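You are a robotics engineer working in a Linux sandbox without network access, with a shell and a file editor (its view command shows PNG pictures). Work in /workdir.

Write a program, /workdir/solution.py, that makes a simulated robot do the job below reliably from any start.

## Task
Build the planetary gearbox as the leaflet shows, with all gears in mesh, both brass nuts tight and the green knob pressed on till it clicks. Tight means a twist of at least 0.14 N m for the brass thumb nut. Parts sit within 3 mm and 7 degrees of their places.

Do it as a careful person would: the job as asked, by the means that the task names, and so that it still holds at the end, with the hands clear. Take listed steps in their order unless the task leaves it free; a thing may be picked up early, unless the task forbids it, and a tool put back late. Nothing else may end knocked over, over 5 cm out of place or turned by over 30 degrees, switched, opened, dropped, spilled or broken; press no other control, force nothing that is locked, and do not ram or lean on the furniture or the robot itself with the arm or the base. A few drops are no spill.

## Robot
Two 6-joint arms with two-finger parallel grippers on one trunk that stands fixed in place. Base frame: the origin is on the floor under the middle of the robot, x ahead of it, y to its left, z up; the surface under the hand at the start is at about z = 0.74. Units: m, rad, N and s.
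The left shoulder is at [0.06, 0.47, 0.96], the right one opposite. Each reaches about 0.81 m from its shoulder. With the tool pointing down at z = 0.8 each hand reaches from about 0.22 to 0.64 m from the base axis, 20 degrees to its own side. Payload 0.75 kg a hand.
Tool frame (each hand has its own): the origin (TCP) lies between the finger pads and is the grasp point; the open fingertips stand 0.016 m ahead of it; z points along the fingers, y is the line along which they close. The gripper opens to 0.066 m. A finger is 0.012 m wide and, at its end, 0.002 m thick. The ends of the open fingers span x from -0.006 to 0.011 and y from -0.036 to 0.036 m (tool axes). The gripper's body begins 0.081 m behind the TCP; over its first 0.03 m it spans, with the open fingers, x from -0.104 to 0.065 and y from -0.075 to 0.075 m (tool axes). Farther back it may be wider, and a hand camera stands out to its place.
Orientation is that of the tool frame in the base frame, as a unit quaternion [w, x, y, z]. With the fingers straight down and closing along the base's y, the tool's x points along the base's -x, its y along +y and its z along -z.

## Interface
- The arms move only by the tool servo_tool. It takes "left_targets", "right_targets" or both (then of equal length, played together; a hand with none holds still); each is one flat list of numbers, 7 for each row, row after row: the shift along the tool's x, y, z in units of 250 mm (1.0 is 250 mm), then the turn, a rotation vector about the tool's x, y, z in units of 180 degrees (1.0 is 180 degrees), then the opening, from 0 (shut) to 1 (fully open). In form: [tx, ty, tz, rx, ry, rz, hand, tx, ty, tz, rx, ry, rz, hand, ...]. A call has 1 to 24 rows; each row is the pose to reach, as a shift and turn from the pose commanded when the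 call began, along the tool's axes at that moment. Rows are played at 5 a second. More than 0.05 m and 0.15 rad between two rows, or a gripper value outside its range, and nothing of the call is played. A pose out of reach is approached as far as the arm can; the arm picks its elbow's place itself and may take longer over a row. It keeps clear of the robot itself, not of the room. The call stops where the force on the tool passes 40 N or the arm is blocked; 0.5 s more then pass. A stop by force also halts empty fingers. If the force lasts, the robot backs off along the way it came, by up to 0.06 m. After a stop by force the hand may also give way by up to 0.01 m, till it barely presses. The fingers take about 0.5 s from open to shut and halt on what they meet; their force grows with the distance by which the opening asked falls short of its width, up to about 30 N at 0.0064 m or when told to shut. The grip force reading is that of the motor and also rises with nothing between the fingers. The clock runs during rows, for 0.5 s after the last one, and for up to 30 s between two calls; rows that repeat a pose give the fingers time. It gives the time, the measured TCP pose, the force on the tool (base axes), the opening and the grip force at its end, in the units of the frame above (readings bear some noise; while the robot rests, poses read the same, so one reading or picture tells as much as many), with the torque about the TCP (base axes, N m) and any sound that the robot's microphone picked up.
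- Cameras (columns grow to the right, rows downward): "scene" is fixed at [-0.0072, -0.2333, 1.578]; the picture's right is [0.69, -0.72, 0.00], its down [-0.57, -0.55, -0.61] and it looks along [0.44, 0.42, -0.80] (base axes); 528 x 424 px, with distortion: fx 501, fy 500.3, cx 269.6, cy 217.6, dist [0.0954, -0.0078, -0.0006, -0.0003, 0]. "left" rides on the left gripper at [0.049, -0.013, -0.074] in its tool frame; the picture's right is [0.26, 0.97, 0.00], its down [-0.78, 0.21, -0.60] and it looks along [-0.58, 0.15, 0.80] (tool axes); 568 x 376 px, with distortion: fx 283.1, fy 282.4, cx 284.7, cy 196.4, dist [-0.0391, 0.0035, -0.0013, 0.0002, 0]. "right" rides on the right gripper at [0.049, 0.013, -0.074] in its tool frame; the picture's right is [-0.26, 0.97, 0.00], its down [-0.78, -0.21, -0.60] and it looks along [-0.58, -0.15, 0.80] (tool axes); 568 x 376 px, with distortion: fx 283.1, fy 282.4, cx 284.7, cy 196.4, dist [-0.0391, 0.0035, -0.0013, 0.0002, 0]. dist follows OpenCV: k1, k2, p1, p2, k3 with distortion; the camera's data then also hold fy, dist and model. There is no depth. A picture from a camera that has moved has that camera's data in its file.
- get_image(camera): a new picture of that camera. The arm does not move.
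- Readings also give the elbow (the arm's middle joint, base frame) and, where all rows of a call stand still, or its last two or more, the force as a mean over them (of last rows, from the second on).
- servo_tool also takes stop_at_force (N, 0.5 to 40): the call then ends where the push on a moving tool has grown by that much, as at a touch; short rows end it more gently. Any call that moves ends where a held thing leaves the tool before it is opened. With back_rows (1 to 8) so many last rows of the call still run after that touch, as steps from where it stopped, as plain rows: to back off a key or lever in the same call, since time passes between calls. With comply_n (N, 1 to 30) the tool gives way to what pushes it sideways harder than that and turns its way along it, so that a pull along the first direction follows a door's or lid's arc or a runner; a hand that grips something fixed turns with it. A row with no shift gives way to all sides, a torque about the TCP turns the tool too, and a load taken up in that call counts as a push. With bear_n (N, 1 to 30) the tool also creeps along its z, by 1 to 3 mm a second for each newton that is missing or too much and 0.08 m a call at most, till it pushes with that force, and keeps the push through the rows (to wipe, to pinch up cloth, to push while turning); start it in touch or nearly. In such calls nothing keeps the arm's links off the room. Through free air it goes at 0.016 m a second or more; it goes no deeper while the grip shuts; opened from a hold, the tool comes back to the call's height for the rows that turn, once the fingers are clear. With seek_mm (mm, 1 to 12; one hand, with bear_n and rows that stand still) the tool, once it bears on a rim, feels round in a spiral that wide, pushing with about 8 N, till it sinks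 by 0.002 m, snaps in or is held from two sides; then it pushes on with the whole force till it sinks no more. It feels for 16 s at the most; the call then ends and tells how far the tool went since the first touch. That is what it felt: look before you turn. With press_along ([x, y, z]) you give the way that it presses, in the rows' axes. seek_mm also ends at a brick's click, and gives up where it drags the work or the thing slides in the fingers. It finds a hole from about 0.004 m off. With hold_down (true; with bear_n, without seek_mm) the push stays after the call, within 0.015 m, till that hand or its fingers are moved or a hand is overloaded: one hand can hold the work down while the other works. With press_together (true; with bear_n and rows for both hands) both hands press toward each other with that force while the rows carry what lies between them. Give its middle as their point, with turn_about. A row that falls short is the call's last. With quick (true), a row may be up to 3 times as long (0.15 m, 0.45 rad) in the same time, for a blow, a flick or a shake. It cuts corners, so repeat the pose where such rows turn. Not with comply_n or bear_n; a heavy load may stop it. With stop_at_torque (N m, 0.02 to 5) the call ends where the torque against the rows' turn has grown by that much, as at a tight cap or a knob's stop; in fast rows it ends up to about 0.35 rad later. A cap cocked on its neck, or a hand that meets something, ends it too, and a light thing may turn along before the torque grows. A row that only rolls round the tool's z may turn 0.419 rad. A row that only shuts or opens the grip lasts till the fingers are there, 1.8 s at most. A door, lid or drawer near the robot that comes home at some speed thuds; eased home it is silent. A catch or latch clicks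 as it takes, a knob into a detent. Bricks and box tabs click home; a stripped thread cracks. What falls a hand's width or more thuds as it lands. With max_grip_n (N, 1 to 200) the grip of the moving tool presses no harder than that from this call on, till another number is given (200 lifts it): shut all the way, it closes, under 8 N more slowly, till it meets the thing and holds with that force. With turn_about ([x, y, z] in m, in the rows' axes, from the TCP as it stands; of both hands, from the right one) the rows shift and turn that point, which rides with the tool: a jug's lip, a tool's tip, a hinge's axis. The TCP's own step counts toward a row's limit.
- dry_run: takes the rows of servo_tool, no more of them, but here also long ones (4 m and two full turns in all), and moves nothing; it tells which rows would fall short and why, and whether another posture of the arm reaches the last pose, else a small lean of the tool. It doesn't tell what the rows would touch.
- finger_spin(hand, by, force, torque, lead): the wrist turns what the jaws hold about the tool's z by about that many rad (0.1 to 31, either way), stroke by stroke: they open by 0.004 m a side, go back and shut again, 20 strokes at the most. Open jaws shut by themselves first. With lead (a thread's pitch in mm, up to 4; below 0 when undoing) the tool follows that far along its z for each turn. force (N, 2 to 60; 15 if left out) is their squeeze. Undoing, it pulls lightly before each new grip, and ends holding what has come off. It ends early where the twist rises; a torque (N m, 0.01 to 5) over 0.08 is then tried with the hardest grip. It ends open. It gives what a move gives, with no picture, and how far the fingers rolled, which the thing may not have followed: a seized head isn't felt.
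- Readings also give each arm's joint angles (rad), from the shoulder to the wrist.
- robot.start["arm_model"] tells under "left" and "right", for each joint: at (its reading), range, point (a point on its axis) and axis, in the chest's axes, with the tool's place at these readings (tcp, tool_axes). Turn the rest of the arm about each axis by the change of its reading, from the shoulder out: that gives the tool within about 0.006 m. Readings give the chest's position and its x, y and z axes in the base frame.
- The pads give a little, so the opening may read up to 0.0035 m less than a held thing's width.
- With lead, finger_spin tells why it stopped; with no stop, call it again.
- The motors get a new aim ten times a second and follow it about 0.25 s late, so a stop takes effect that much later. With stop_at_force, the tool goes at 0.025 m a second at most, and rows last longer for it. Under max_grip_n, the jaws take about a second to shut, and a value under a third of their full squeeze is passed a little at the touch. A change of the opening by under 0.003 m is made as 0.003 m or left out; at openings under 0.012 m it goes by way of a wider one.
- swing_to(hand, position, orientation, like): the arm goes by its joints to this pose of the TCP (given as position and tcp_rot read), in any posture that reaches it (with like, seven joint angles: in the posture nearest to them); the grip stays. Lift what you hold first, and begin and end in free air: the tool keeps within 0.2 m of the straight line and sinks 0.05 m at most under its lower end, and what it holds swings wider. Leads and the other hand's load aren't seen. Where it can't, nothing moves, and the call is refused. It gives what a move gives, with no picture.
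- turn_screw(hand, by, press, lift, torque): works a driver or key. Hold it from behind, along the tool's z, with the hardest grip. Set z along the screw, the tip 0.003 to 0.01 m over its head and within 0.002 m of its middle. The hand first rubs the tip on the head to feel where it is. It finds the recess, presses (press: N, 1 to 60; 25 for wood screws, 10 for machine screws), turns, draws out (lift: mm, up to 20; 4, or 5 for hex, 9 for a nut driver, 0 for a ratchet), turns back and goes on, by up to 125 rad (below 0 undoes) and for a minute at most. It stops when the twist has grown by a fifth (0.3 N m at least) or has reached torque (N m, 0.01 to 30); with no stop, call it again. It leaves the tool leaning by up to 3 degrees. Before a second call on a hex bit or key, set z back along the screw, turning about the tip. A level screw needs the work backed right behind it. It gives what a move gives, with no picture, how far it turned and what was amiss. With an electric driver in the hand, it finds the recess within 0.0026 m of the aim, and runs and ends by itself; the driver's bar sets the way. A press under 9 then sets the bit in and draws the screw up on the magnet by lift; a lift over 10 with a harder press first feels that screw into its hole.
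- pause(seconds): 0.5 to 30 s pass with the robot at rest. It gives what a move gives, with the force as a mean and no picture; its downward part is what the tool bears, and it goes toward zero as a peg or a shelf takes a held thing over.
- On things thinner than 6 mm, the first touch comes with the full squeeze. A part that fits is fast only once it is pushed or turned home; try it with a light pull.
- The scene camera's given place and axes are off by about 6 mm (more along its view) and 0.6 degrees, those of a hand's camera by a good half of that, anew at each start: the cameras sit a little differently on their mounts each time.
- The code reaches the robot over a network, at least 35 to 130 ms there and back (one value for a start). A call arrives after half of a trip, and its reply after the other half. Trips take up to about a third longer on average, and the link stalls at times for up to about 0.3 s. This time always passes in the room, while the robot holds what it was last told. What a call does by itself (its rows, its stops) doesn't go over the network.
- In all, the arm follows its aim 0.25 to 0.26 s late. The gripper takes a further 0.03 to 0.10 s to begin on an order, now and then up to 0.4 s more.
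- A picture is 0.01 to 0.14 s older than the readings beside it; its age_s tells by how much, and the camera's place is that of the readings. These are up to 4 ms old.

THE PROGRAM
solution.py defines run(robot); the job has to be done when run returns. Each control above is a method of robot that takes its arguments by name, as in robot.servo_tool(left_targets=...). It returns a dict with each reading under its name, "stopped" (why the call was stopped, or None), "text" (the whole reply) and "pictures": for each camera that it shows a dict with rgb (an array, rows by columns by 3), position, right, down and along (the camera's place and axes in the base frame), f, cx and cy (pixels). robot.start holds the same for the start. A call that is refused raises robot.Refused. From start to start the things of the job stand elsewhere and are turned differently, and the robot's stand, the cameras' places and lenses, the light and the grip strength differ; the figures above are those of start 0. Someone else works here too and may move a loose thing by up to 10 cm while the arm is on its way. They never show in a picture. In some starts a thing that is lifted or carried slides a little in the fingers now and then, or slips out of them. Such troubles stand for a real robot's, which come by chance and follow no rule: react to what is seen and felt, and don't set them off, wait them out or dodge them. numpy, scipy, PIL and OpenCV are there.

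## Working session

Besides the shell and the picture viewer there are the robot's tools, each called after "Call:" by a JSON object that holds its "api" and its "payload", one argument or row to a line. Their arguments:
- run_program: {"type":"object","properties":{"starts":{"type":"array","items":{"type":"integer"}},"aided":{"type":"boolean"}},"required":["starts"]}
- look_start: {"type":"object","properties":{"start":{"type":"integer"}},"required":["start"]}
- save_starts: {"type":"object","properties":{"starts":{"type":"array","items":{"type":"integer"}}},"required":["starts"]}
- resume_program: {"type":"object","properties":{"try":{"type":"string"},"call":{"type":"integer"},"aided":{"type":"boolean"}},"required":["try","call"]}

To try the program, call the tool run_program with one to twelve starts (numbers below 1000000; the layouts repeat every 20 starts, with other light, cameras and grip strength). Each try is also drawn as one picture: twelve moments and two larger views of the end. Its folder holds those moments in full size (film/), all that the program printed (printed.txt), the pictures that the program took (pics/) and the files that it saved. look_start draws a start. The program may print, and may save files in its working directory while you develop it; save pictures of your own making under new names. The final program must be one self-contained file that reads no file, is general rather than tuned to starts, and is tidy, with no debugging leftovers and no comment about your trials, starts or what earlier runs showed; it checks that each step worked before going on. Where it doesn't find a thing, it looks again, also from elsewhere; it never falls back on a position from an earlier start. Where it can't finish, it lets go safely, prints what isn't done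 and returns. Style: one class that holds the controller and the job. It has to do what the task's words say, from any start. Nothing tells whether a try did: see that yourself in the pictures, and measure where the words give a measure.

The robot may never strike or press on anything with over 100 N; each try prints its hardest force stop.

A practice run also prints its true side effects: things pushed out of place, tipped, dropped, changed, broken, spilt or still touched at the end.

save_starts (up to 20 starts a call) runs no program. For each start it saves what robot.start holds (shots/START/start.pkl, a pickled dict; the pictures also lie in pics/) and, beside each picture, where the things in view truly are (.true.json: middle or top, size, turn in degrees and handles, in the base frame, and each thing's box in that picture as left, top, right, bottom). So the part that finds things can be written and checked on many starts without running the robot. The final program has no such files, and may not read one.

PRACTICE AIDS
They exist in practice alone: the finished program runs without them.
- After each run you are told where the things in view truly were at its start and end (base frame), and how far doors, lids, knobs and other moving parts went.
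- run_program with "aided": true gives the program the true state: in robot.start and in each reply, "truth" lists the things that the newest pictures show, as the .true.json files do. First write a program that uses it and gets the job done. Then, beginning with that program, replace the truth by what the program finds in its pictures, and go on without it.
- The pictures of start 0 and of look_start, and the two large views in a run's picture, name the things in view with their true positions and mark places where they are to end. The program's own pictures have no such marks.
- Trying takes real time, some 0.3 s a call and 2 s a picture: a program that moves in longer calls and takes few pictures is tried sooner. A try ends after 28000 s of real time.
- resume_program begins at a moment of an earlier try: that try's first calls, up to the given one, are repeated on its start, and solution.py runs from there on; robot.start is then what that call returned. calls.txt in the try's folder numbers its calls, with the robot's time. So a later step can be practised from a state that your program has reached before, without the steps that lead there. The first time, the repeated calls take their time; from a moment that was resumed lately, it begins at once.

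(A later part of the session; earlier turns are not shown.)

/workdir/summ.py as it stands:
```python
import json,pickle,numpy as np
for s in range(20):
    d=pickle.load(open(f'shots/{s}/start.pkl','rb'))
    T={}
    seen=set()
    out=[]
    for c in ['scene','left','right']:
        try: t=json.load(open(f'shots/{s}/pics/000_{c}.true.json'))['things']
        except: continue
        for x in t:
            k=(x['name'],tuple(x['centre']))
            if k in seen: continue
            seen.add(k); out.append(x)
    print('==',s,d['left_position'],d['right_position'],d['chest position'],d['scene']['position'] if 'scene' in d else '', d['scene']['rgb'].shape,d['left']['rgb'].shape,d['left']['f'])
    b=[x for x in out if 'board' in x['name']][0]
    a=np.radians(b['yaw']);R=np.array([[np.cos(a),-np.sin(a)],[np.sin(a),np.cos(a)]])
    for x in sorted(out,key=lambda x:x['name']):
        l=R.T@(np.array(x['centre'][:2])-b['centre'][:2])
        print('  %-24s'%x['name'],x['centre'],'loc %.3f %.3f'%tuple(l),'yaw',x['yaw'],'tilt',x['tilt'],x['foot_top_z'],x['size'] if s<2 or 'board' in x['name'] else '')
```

```bash
cd /workdir; sed -i "s/d\['scene'\]\['position'\] if 'scene' in d else '', d\['scene'\]\['rgb'\].shape,d\['left'\]\['rgb'\].shape,d\['left'\]\['f'\]/d['pictures']['scene']['position'],{c:(p['rgb'].shape,p['f']) for c,p in d['pictures'].items()}/" summ.py; python3 summ.py > summ.txt; head -190 summ.txt
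```

```text
== 0 [0.364, 0.3291, 1.0814] [0.3532, -0.0168, 0.9629] [-0.0001, -0.0001, 0.96] [-0.0072 -0.2333  1.578 ] {'scene': ((424, 528, 3), 501.0), 'right': ((376, 568, 3), 283.1), 'left': ((376, 568, 3), 283.1)}
  black ball bearing       [0.417, 0.338, 0.756] loc -0.168 -0.063 yaw -141.0 tilt 0 [0.752, 0.76] [0.026, 0.026, 0.008]
  black gearbox housing    [0.48, 0.17, 0.779] loc 0.000 0.000 yaw -90.0 tilt 0 [0.752, 0.806] [0.15, 0.112, 0.054]
  brass thumb nut          [0.336, 0.219, 0.746] loc -0.049 -0.144 yaw 175.0 tilt 0 [0.74, 0.753] [0.02, 0.02, 0.013]
  brass thumb nut          [0.352, -0.02, 0.758] loc 0.190 -0.128 yaw -16.0 tilt 0 [0.752, 0.765] [0.02, 0.02, 0.013]
  gearbox kit board        [0.48, 0.17, 0.75] loc 0.000 0.000 yaw -90.0 tilt 0 [0.74, 0.761] [0.64, 0.26, 0.021]
  green drive knob         [0.359, -0.086, 0.759] loc 0.256 -0.121 yaw -1.0 tilt 0 [0.752, 0.766] [0.032, 0.032, 0.014]
  grey ring gear           [0.542, 0.365, 0.759] loc -0.195 0.062 yaw -90.0 tilt 0 [0.752, 0.766] [0.143, 0.108, 0.014]
  orange planet gear       [0.333, 0.175, 0.753] loc -0.005 -0.147 yaw 175.0 tilt 22 [0.739, 0.766] [0.035, 0.035, 0.014]
  orange planet gear       [0.445, -0.005, 0.759] loc 0.175 -0.035 yaw -90.0 tilt 0 [0.752, 0.766] [0.035, 0.035, 0.014]
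  orange planet gear       [0.445, -0.06, 0.759] loc 0.230 -0.035 yaw -90.0 tilt 0 [0.752, 0.766] [0.035, 0.035, 0.014]
  steel planet axle        [0.465, 0.373, 0.764] loc -0.203 -0.015 yaw -114.0 tilt 0 [0.752, 0.776] [0.01, 0.01, 0.024]
  steel planet axle        [0.354, 0.391, 0.764] loc -0.221 -0.126 yaw 77.0 tilt 0 [0.752, 0.776] [0.01, 0.01, 0.024]
  steel planet axle        [0.489, 0.478, 0.764] loc -0.308 0.009 yaw -87.0 tilt 0 [0.752, 0.776] [0.01, 0.01, 0.024]
  teal planet carrier      [0.385, 0.493, 0.753] loc -0.323 -0.095 yaw -149.0 tilt 16 [0.732, 0.773] [0.07, 0.063, 0.017]
  white gearbox cover      [0.565, -0.018, 0.758] loc 0.188 0.085 yaw -117.0 tilt 0 [0.752, 0.765] [0.143, 0.108, 0.013]
  yellow sun gear          [0.441, -0.171, 0.762] loc 0.341 -0.039 yaw -170.0 tilt 30 [0.731, 0.792] [0.035, 0.035, 0.046]
== 1 [0.2813, 0.07, 1.0463] [0.3123, -0.1667, 1.0636] [0.0, -0.0, 0.9599] [0.1998 0.6618 1.8632] {'scene': ((424, 528, 3), 567.8), 'right': ((376, 568, 3), 283.1), 'left': ((376, 568, 3), 283.1)}
  black ball bearing       [0.539, 0.304, 0.744] loc -0.334 -0.041 yaw -107.0 tilt 0 [0.74, 0.748] [0.026, 0.026, 0.008]
  black gearbox housing    [0.58, -0.03, 0.779] loc 0.000 0.000 yaw -90.0 tilt 0 [0.752, 0.806] [0.15, 0.112, 0.054]
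  brass thumb nut          [0.411, -0.056, 0.746] loc 0.026 -0.169 yaw 10.0 tilt 180 [0.74, 0.753] [0.02, 0.02, 0.013]
  brass thumb nut          [0.436, -0.247, 0.749] loc 0.217 -0.144 yaw -2.0 tilt 51 [0.737, 0.761] [0.02, 0.02, 0.013]
  gearbox kit board        [0.58, -0.03, 0.75] loc 0.000 0.000 yaw -90.0 tilt 0 [0.74, 0.761] [0.64, 0.26, 0.021]
  green drive knob         [0.434, -0.338, 0.753] loc 0.308 -0.146 yaw 147.0 tilt 24 [0.738, 0.768] [0.032, 0.032, 0.014]
  grey ring gear           [0.634, 0.188, 0.759] loc -0.218 0.054 yaw 83.0 tilt 0 [0.752, 0.766] [0.143, 0.108, 0.014]
  orange planet gear       [0.459, -0.164, 0.759] loc 0.134 -0.121 yaw -11.0 tilt 0 [0.752, 0.766] [0.035, 0.035, 0.014]
  orange planet gear       [0.531, -0.195, 0.759] loc 0.165 -0.049 yaw -70.0 tilt 0 [0.752, 0.766] [0.035, 0.035, 0.014]
  orange planet gear       [0.542, -0.273, 0.759] loc 0.243 -0.038 yaw 85.0 tilt 0 [0.752, 0.766] [0.035, 0.035, 0.014]
  steel planet axle        [0.53, 0.09, 0.764] loc -0.120 -0.050 yaw -21.0 tilt 0 [0.752, 0.776] [0.01, 0.01, 0.024]
  steel planet axle        [0.426, -0.009, 0.745] loc -0.021 -0.154 yaw -88.0 tilt 90 [0.739, 0.751] [0.01, 0.01, 0.024]
  steel planet axle        [0.432, 0.041, 0.745] loc -0.071 -0.148 yaw 91.0 tilt 90 [0.739, 0.751] [0.01, 0.01, 0.024]
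  teal planet carrier      [0.453, 0.267, 0.76] loc -0.297 -0.127 yaw 88.0 tilt 0 [0.752, 0.769] [0.07, 0.063, 0.017]
  white gearbox cover      [0.642, -0.225, 0.758] loc 0.195 0.062 yaw -90.0 tilt 0 [0.752, 0.765] [0.143, 0.108, 0.013]
  yellow sun gear          [0.507, -0.383, 0.763] loc 0.353 -0.073 yaw -83.0 tilt 0 [0.74, 0.786] [0.035, 0.035, 0.046]
== 2 [0.3962, 0.2357, 0.9993] [0.3405, -0.0961, 1.0125] [0.0001, 0.0, 0.9599] [-0.033  -0.3625  1.5985] {'scene': ((424, 528, 3), 512.1), 'right': ((376, 568, 3), 283.1), 'left': ((376, 568, 3), 283.1)}
  black ball bearing       [0.39, 0.182, 0.756] loc -0.112 -0.040 yaw 21.0 tilt 0 [0.752, 0.76] 
  black gearbox housing    [0.43, 0.07, 0.779] loc 0.000 0.000 yaw -90.0 tilt 0 [0.752, 0.806] 
  brass thumb nut          [0.461, -0.043, 0.758] loc 0.113 0.031 yaw -172.0 tilt 0 [0.752, 0.765] 
  brass thumb nut          [0.281, -0.153, 0.746] loc 0.223 -0.149 yaw -102.0 tilt 0 [0.74, 0.753] 
  gearbox kit board        [0.43, 0.07, 0.75] loc 0.000 0.000 yaw -90.0 tilt 0 [0.74, 0.761] [0.64, 0.26, 0.021]
  green drive knob         [0.348, -0.211, 0.759] loc 0.281 -0.082 yaw 179.0 tilt 0 [0.752, 0.766] 
  grey ring gear           [0.484, 0.319, 0.759] loc -0.249 0.054 yaw -25.0 tilt 0 [0.752, 0.766] 
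  orange planet gear       [0.294, 0.056, 0.756] loc 0.014 -0.136 yaw 142.0 tilt 43 [0.735, 0.778] 
  orange planet gear       [0.395, -0.105, 0.759] loc 0.175 -0.035 yaw -90.0 tilt 0 [0.752, 0.766] 
  orange planet gear       [0.395, -0.16, 0.759] loc 0.230 -0.035 yaw -90.0 tilt 0 [0.752, 0.766] 
  steel planet axle        [0.278, 0.216, 0.745] loc -0.146 -0.152 yaw -79.0 tilt 90 [0.738, 0.752] 
  steel planet axle        [0.395, 0.217, 0.764] loc -0.147 -0.035 yaw 73.0 tilt 0 [0.752, 0.776] 
  steel planet axle        [0.441, 0.218, 0.764] loc -0.148 0.011 yaw -116.0 tilt 0 [0.752, 0.776] 
  teal planet carrier      [0.286, 0.288, 0.75] loc -0.218 -0.144 yaw 98.0 tilt 15 [0.732, 0.767] 
  white gearbox cover      [0.513, -0.151, 0.758] loc 0.221 0.083 yaw -16.0 tilt 0 [0.752, 0.765] 
  yellow sun gear          [0.382, -0.32, 0.753] loc 0.390 -0.048 yaw 171.0 tilt 117 [0.724, 0.783] 
== 3 [0.321, 0.1503, 1.0361] [0.3395, -0.1011, 0.9904] [0.0001, 0.0, 0.9599] [ 0.3085 -0.6975  1.3958] {'scene': ((424, 528, 3), 506.3), 'right': ((376, 568, 3), 283.1), 'left': ((376, 568, 3), 283.1)}
  black ball bearing       [0.295, 0.188, 0.752] loc -0.118 -0.135 yaw -175.0 tilt 51 [0.739, 0.765] 
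  black gearbox housing    [0.43, 0.07, 0.779] loc 0.000 0.000 yaw -90.0 tilt 0 [0.752, 0.806] 
  brass thumb nut          [0.374, -0.042, 0.758] loc 0.112 -0.056 yaw 99.0 tilt 0 [0.752, 0.765] 
  brass thumb nut          [0.342, -0.149, 0.758] loc 0.219 -0.088 yaw -13.0 tilt 0 [0.752, 0.765] 
  gearbox kit board        [0.43, 0.07, 0.75] loc 0.000 0.000 yaw -90.0 tilt 0 [0.74, 0.761] [0.64, 0.26, 0.021]
  green drive knob         [0.282, -0.203, 0.747] loc 0.273 -0.148 yaw 146.0 tilt 0 [0.74, 0.754] 
  grey ring gear           [0.511, 0.342, 0.759] loc -0.272 0.081 yaw 85.0 tilt 0 [0.752, 0.766] 
  orange planet gear       [0.285, 0.026, 0.753] loc 0.044 -0.145 yaw -158.0 tilt 24 [0.738, 0.769] 
  orange planet gear       [0.395, -0.105, 0.759] loc 0.175 -0.035 yaw -90.0 tilt 0 [0.752, 0.766] 
  orange planet gear       [0.28, -0.123, 0.747] loc 0.193 -0.150 yaw -153.0 tilt 0 [0.74, 0.754] 
  steel planet axle        [0.369, 0.176, 0.764] loc -0.106 -0.061 yaw 114.0 tilt 0 [0.752, 0.776] 
  steel planet axle        [0.387, 0.248, 0.764] loc -0.178 -0.043 yaw 117.0 tilt 0 [0.752, 0.776] 
  steel planet axle        [0.374, 0.408, 0.752] loc -0.338 -0.056 yaw -31.0 tilt 0 [0.74, 0.764] 
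  teal planet carrier      [0.341, 0.35, 0.76] loc -0.280 -0.089 yaw 6.0 tilt 9 [0.745, 0.775] 
  white gearbox cover      [0.492, -0.125, 0.758] loc 0.195 0.062 yaw -90.0 tilt 0 [0.752, 0.765] 
  yellow sun gear          [0.373, -0.276, 0.763] loc 0.346 -0.057 yaw -112.0 tilt 0 [0.74, 0.786] 
== 4 [0.3491, 0.0557, 0.964] [0.3378, -0.2467, 1.066] [0.0, -0.0001, 0.9601] [ 0.1552 -0.7083  1.3689] {'scene': ((424, 528, 3), 565.3), 'right': ((376, 568, 3), 283.1), 'left': ((376, 568, 3), 283.1)}
  black ball bearing       [0.465, 0.132, 0.756] loc -0.162 -0.065 yaw 77.0 tilt 0 [0.752, 0.76] 
  black gearbox housing    [0.53, -0.03, 0.779] loc 0.000 0.000 yaw -90.0 tilt 0 [0.752, 0.806] 
  brass thumb nut          [0.435, -0.131, 0.758] loc 0.101 -0.095 yaw 47.0 tilt 0 [0.752, 0.765] 
  brass thumb nut          [0.386, -0.269, 0.746] loc 0.239 -0.144 yaw -178.0 tilt 0 [0.74, 0.753] 
  gearbox kit board        [0.53, -0.03, 0.75] loc 0.000 0.000 yaw -90.0 tilt 0 [0.74, 0.761] [0.64, 0.26, 0.021]
  green drive knob         [0.394, -0.209, 0.756] loc 0.179 -0.136 yaw -2.0 tilt 43 [0.74, 0.773] 
  grey ring gear           [0.618, 0.174, 0.759] loc -0.204 0.088 yaw 155.0 tilt 0 [0.752, 0.766] 
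  orange planet gear       [0.495, -0.15, 0.759] loc 0.120 -0.035 yaw -90.0 tilt 0 [0.752, 0.766] 
  orange planet gear       [0.44, -0.297, 0.759] loc 0.267 -0.090 yaw -68.0 tilt 0 [0.752, 0.766] 
  orange planet gear       [0.495, -0.26, 0.759] loc 0.230 -0.035 yaw -90.0 tilt 0 [0.752, 0.766] 
  steel planet axle        [0.39, 0.014, 0.752] loc -0.044 -0.140 yaw 32.0 tilt 0 [0.74, 0.764] 
  steel planet axle        [0.555, 0.075, 0.764] loc -0.105 0.025 yaw 145.0 tilt 0 [0.752, 0.776] 
  teal planet carrier      [0.387, 0.128, 0.749] loc -0.158 -0.143 yaw 167.0 tilt 21 [0.724, 0.773] 
  white gearbox cover      [0.592, -0.225, 0.758] loc 0.195 0.062 yaw -90.0 tilt 0 [0.752, 0.765] 
  yellow sun gear          [0.515, -0.4, 0.763] loc 0.370 -0.015 yaw 159.0 tilt 0 [0.74, 0.786] 
== 5 [0.3129, 0.1654, 1.0706] [0.2767, -0.0864, 1.0715] [0.0002, 0.0001, 0.9602] [ 0.2828 -0.662   1.3705] {'scene': ((424, 528, 3), 509.4), 'right': ((376, 568, 3), 283.1), 'left': ((376, 568, 3), 283.1)}
  black ball bearing       [0.55, 0.358, 0.756] loc -0.288 0.020 yaw -19.0 tilt 0 [0.752, 0.76] 
  black gearbox housing    [0.53, 0.07, 0.779] loc 0.000 0.000 yaw -90.0 tilt 0 [0.752, 0.806] 
  brass thumb nut          [0.361, 0.033, 0.746] loc 0.037 -0.169 yaw -164.0 tilt 180 [0.74, 0.753] 
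  brass thumb nut          [0.432, -0.115, 0.758] loc 0.185 -0.098 yaw -90.0 tilt 0 [0.752, 0.765] 
  gearbox kit board        [0.53, 0.07, 0.75] loc 0.000 0.000 yaw -90.0 tilt 0 [0.74, 0.761] [0.64, 0.26, 0.021]
  green drive knob         [0.423, -0.172, 0.759] loc 0.242 -0.107 yaw 173.0 tilt 0 [0.752, 0.766] 
  grey ring gear           [0.632, 0.265, 0.759] loc -0.195 0.102 yaw 177.0 tilt 0 [0.752, 0.766] 
  orange planet gear       [0.468, 0.193, 0.759] loc -0.123 -0.062 yaw 90.0 tilt 0 [0.752, 0.766] 
  orange planet gear       [0.495, -0.105, 0.759] loc 0.175 -0.035 yaw -90.0 tilt 0 [0.752, 0.766] 
  orange planet gear       [0.495, -0.16, 0.759] loc 0.230 -0.035 yaw -90.0 tilt 0 [0.752, 0.766] 
  steel planet axle        [0.529, 0.312, 0.764] loc -0.242 -0.001 yaw -135.0 tilt 0 [0.752, 0.776] 
  steel planet axle        [0.48, 0.244, 0.764] loc -0.174 -0.050 yaw 34.0 tilt 0 [0.752, 0.776] 
  steel planet axle        [0.395, 0.139, 0.752] loc -0.069 -0.135 yaw -123.0 tilt 0 [0.74, 0.764] 
  teal planet carrier      [0.473, 0.386, 0.76] loc -0.316 -0.057 yaw 11.0 tilt 0 [0.752, 0.769] 
  white gearbox cover      [0.617, -0.134, 0.758] loc 0.204 0.087 yaw 151.0 tilt 0 [0.752, 0.765] 
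  yellow sun gear          [0.412, -0.235, 0.775] loc 0.305 -0.118 yaw 13.0 tilt 0 [0.752, 0.798] 
== 6 [0.4369, 0.2824, 1.0084] [0.3312, -0.1245, 1.016] [0.0002, -0.0, 0.9601] [-0.0798 -0.2658  1.3613] {'scene': ((424, 528, 3), 476.1), 'right': ((376, 568, 3), 283.1), 'left': ((376, 568, 3), 283.1)}
  black ball bearing       [0.596, 0.426, 0.756] loc -0.306 0.016 yaw 56.0 tilt 0 [0.752, 0.76] 
  black gearbox housing    [0.58, 0.12, 0.779] loc 0.000 0.000 yaw -90.0 tilt 0 [0.752, 0.806] 
  brass thumb nut          [0.477, 0.004, 0.758] loc 0.116 -0.103 yaw 83.0 tilt 0 [0.752, 0.765] 
  brass thumb nut          [0.436, -0.143, 0.746] loc 0.263 -0.144 yaw 87.0 tilt 0 [0.74, 0.753] 
  gearbox kit board        [0.58, 0.12, 0.75] loc 0.000 0.000 yaw -90.0 tilt 0 [0.74, 0.761] [0.64, 0.26, 0.021]
  green drive knob         [0.433, -0.086, 0.753] loc 0.206 -0.147 yaw -123.0 tilt 23 [0.738, 0.768] 
  grey ring gear           [0.642, 0.315, 0.759] loc -0.195 0.062 yaw -90.0 tilt 0 [0.752, 0.766] 
  orange planet gear       [0.537, 0.01, 0.759] loc 0.110 -0.043 yaw -169.0 tilt 0 [0.752, 0.766] 
  orange planet gear       [0.545, -0.055, 0.759] loc 0.175 -0.035 yaw -90.0 tilt 0 [0.752, 0.766] 
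  orange planet gear       [0.525, -0.129, 0.759] loc 0.249 -0.055 yaw -126.0 tilt 0 [0.752, 0.766] 
  steel planet axle        [0.405, 0.375, 0.745] loc -0.255 -0.175 yaw 87.0 tilt 90 [0.739, 0.751] 
  steel planet axle        [0.563, 0.226, 0.764] loc -0.106 -0.017 yaw -117.0 tilt 0 [0.752, 0.776] 
  steel planet axle        [0.439, 0.084, 0.752] loc 0.036 -0.141 yaw 101.0 tilt 0 [0.74, 0.764] 
  teal planet carrier      [0.454, 0.246, 0.76] loc -0.126 -0.126 yaw -174.0 tilt 37 [0.73, 0.791] 
  white gearbox cover      [0.642, -0.075, 0.758] loc 0.195 0.062 yaw -90.0 tilt 0 [0.752, 0.765] 
  yellow sun gear          [0.473, -0.191, 0.775] loc 0.311 -0.107 yaw -82.0 tilt 0 [0.752, 0.798] 
== 7 [0.3238, 0.1446, 1.0368] [0.3291, -0.1302, 1.0078] [-0.0002, -0.0001, 0.9598] [ 0.3889 -0.5302  1.5448] {'scene': ((424, 528, 3), 505.5), 'right': ((376, 568, 3), 283.1), 'left': ((376, 568, 3), 283.1)}
  black ball bearing       [0.535, 0.215, 0.756] loc -0.145 -0.045 yaw -90.0 tilt 0 [0.752, 0.76] 
  black gearbox housing    [0.58, 0.07, 0.779] loc 0.000 0.000 yaw -90.0 tilt 0 [0.752, 0.806] 
  brass thumb nut          [0.459, -0.038, 0.758] loc 0.108 -0.121 yaw -10.0 tilt 0 [0.752, 0.765] 
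  brass thumb nut          [0.441, -0.076, 0.749] loc 0.146 -0.139 yaw 91.0 tilt 33 [0.738, 0.761] 
  gearbox kit board        [0.58, 0.07, 0.75] loc 0.000 0.000 yaw -90.0 tilt 0 [0.74, 0.761] [0.64, 0.26, 0.021]
  green drive knob         [0.473, -0.188, 0.759] loc 0.258 -0.107 yaw -2.0 tilt 0 [0.752, 0.766] 
  grey ring gear           [0.649, 0.236, 0.759] loc -0.166 0.069 yaw 11.0 tilt 0 [0.752, 0.766] 
  orange planet gear       [0.545, -0.05, 0.759] loc 0.120 -0.035 yaw -90.0 tilt 0 [0.752, 0.766] 
  orange planet gear       [0.55, -0.161, 0.759] loc 0.231 -0.030 yaw 156.0 tilt 0 [0.752, 0.766] 
  orange planet gear       [0.49, -0.114, 0.759] loc 0.184 -0.090 yaw 42.0 tilt 0 [0.752, 0.766] 
  steel planet axle        [0.434, 0.071, 0.745] loc -0.001 -0.146 yaw 142.0 tilt 89 [0.738, 0.752] 
  steel planet axle        [0.461, 0.279, 0.764] loc -0.209 -0.119 yaw -37.0 tilt 0 [0.752, 0.776] 
  steel planet axle        [0.534, 0.173, 0.764] loc -0.103 -0.046 yaw -5.0 tilt 0 [0.752, 0.776] 
  teal planet carrier      [0.468, 0.399, 0.752] loc -0.329 -0.112 yaw -138.0 tilt 19 [0.733, 0.77] 
  white gearbox cover      [0.669, -0.147, 0.758] loc 0.217 0.089 yaw -58.0 tilt 0 [0.752, 0.765] 
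  yellow sun gear          [0.598, -0.29, 0.763] loc 0.360 0.018 yaw 154.0 tilt 0 [0.74, 0.786] 
== 8 [0.3651, 0.2042, 1.0338] [0.271, -0.1018, 1.0751] [0.0001, 0.0, 0.9601] [0.18   0.768  1.3916] {'scene': ((424, 528, 3), 507.4), 'right': ((376, 568, 3), 283.1), 'left': ((376, 568, 3), 283.1)}
  black ball bearing       [0.475, 0.193, 0.756] loc -0.123 -0.055 yaw 27.0 tilt 0 [0.752, 0.76] 
  black gearbox housing    [0.53, 0.07, 0.779] loc 0.000 0.000 yaw -90.0 tilt 0 [0.752, 0.806] 
  brass thumb nut          [0.391, -0.041, 0.75] loc 0.111 -0.139 yaw 105.0 tilt 58 [0.735, 0.765] 
  brass thumb nut          [0.385, -0.214, 0.746] loc 0.284 -0.145 yaw 162.0 tilt 0 [0.74, 0.753] 
  gearbox kit board        [0.53, 0.07, 0.75] loc 0.000 0.000 yaw -90.0 tilt 0 [0.74, 0.761] [0.64, 0.26, 0.021]
  green drive knob         [0.39, -0.118, 0.754] loc 0.188 -0.140 yaw -107.0 tilt 31 [0.738, 0.771] 
  grey ring gear           [0.627, 0.221, 0.759] loc -0.151 0.097 yaw -176.0 tilt 0 [0.752, 0.766] 
  orange planet gear       [0.389, 0.029, 0.754] loc 0.041 -0.141 yaw 12.0 tilt 29 [0.738, 0.77] 
  orange planet gear       [0.437, -0.179, 0.759] loc 0.249 -0.093 yaw 149.0 tilt 0 [0.752, 0.766] 
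  orange planet gear       [0.606, -0.182, 0.759] loc 0.252 0.076 yaw 31.0 tilt 0 [0.752, 0.766] 
  steel planet axle        [0.571, 0.382, 0.764] loc -0.312 0.041 yaw 81.0 tilt 0 [0.752, 0.776] 
  steel planet axle        [0.413, 0.397, 0.752] loc -0.327 -0.117 yaw 48.0 tilt 0 [0.74, 0.764] 
  steel planet axle        [0.413, 0.37, 0.764] loc -0.300 -0.117 yaw 74.0 tilt 0 [0.752, 0.776] 
  teal planet carrier      [0.49, 0.396, 0.76] loc -0.326 -0.040 yaw -3.0 tilt 0 [0.752, 0.769] 
  white gearbox cover      [0.629, -0.083, 0.758] loc 0.153 0.099 yaw 180.0 tilt 0 [0.752, 0.765] 
  yellow sun gear          [0.416, -0.282, 0.763] loc 0.352 -0.114 yaw 53.0 tilt 0 [0.74, 0.786] 
== 9 [0.3228, 0.1464, 1.0173] [0.3353, -0.1142, 0.9903] [-0.0001, 0.0, 0.9598] [-0.0918  0.7358  1.8465] {'scene': ((424, 528, 3), 567.8), 'right': ((376, 568, 3), 283.1), 'left': ((376, 568, 3), 283.1)}
  black ball bearing       [0.366, 0.331, 0.756] loc -0.311 -0.064 yaw 91.0 tilt 0 [0.752, 0.76] 
  black gearbox housing    [0.43, 0.02, 0.779] loc 0.000 0.000 yaw -90.0 tilt 0 [0.752, 0.806] 
  brass thumb nut          [0.308, -0.089, 0.758] loc 0.109 -0.122 yaw -176.0 tilt 0 [0.752, 0.765] 
  brass thumb nut          [0.288, -0.241, 0.746] loc 0.261 -0.142 yaw 116.0 tilt 0 [0.74, 0.753] 
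  gearbox kit board        [0.43, 0.02, 0.75] loc 0.000 0.000 yaw -90.0 tilt 0 [0.74, 0.761] [0.64, 0.26, 0.021]
  green drive knob         [0.321, -0.196, 0.759] loc 0.216 -0.109 yaw 85.0 tilt 0 [0.752, 0.766] 
  grey ring gear           [0.492, 0.215, 0.759] loc -0.195 0.062 yaw -90.0 tilt 0 [0.752, 0.766] 
  orange planet gear       [0.395, -0.1, 0.759] loc 0.120 -0.035 yaw -90.0 tilt 0 [0.752, 0.766] 
  orange planet gear       [0.375, -0.203, 0.759] loc 0.223 -0.055 yaw -45.0 tilt 0 [0.752, 0.766] 
  orange planet gear       [0.276, -0.134, 0.747] loc 0.154 -0.154 yaw -105.0 tilt 0 [0.74, 0.754] 
  steel planet axle        [0.451, 0.309, 0.764] loc -0.289 0.021 yaw -76.0 tilt 0 [0.752, 0.776] 
  steel planet axle        [0.277, 0.212, 0.745] loc -0.192 -0.153 yaw -111.0 tilt 91 [0.738, 0.751] 
  steel planet axle        [0.29, 0.321, 0.752] loc -0.301 -0.140 yaw -127.0 tilt 0 [0.74, 0.764] 
  teal planet carrier      [0.375, 0.258, 0.762] loc -0.238 -0.055 yaw -33.0 tilt 8 [0.746, 0.777] 
  white gearbox cover      [0.52, -0.224, 0.758] loc 0.244 0.090 yaw 63.0 tilt 0 [0.752, 0.765] 
  yellow sun gear          [0.323, -0.359, 0.757] loc 0.379 -0.107 yaw 2.0 tilt 90 [0.736, 0.778] 
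== 10 [0.3475, 0.0686, 1.0141] [0.4273, -0.2642, 1.0065] [0.0, 0.0001, 0.96] [0.1858 1.015  1.5246] {'scene': ((424, 528, 3), 567.8), 'right': ((376, 568, 3), 283.1), 'left': ((376, 568, 3), 283.1)}
  black ball bearing       [0.448, 0.33, 0.756] loc -0.310 -0.032 yaw 97.0 tilt 0 [0.752, 0.76] 
  black gearbox housing    [0.48, 0.02, 0.779] loc 0.000 0.000 yaw -90.0 tilt 0 [0.752, 0.806] 
  brass thumb nut          [0.326, 0.14, 0.746] loc -0.120 -0.154 yaw 32.0 tilt 180 [0.74, 0.753] 
  brass thumb nut          [0.385, -0.13, 0.758] loc 0.150 -0.095 yaw 71.0 tilt 0 [0.752, 0.765] 
  gearbox kit board        [0.48, 0.02, 0.75] loc 0.000 0.000 yaw -90.0 tilt 0 [0.74, 0.761] [0.64, 0.26, 0.021]
  green drive knob         [0.332, -0.181, 0.747] loc 0.201 -0.148 yaw 83.0 tilt 0 [0.74, 0.754] 
  grey ring gear           [0.534, 0.281, 0.759] loc -0.261 0.054 yaw 89.0 tilt 0 [0.752, 0.766] 
  orange planet gear       [0.445, -0.1, 0.759] loc 0.120 -0.035 yaw -90.0 tilt 0 [0.752, 0.766] 
  orange planet gear       [0.445, -0.155, 0.759] loc 0.175 -0.035 yaw -90.0 tilt 0 [0.752, 0.766] 
  orange planet gear       [0.445, -0.21, 0.759] loc 0.230 -0.035 yaw -90.0 tilt 0 [0.752, 0.766] 
  steel planet axle        [0.338, -0.055, 0.752] loc 0.075 -0.142 yaw -138.0 tilt 0 [0.74, 0.764] 
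  steel planet axle        [0.308, 0.003, 0.745] loc 0.017 -0.172 yaw 91.0 tilt 90 [0.738, 0.752] 
  steel planet axle        [0.354, -0.114, 0.764] loc 0.134 -0.126 yaw -26.0 tilt 0 [0.752, 0.776] 
  teal planet carrier      [0.333, 0.267, 0.749] loc -0.247 -0.147 yaw 74.0 tilt 15 [0.731, 0.767] 
  white gearbox cover      [0.542, -0.175, 0.758] loc 0.195 0.062 yaw -90.0 tilt 0 [0.752, 0.765] 
  yellow sun gear          [0.47, -0.336, 0.763] loc 0.356 -0.010 yaw -155.0 tilt 0 [0.74, 0.786] 
== 11 [0.3562, 0.2206, 1.0701] [0.2817, -0.0693, 1.0856] [0.0001, -0.0002, 0.9601] [ 0.2346 -0.5956  1.3825] {'scene': ((424, 528, 3), 490.8), 'right': ((376, 568, 3), 283.1), 'left': ((376, 568, 3), 283.1)}
  black ball bearing       [0.505, 0.312, 0.756] loc -0.192 -0.025 yaw 172.0 tilt 0 [0.752, 0.76] 
  black gearbox housing    [0.53, 0.12, 0.779] loc 0.000 0.000 yaw -90.0 tilt 0 [0.752, 0.806] 
  brass thumb nut          [0.5, 0.004, 0.758] loc 0.116 -0.030 yaw 45.0 tilt 0 [0.752, 0.765] 
```

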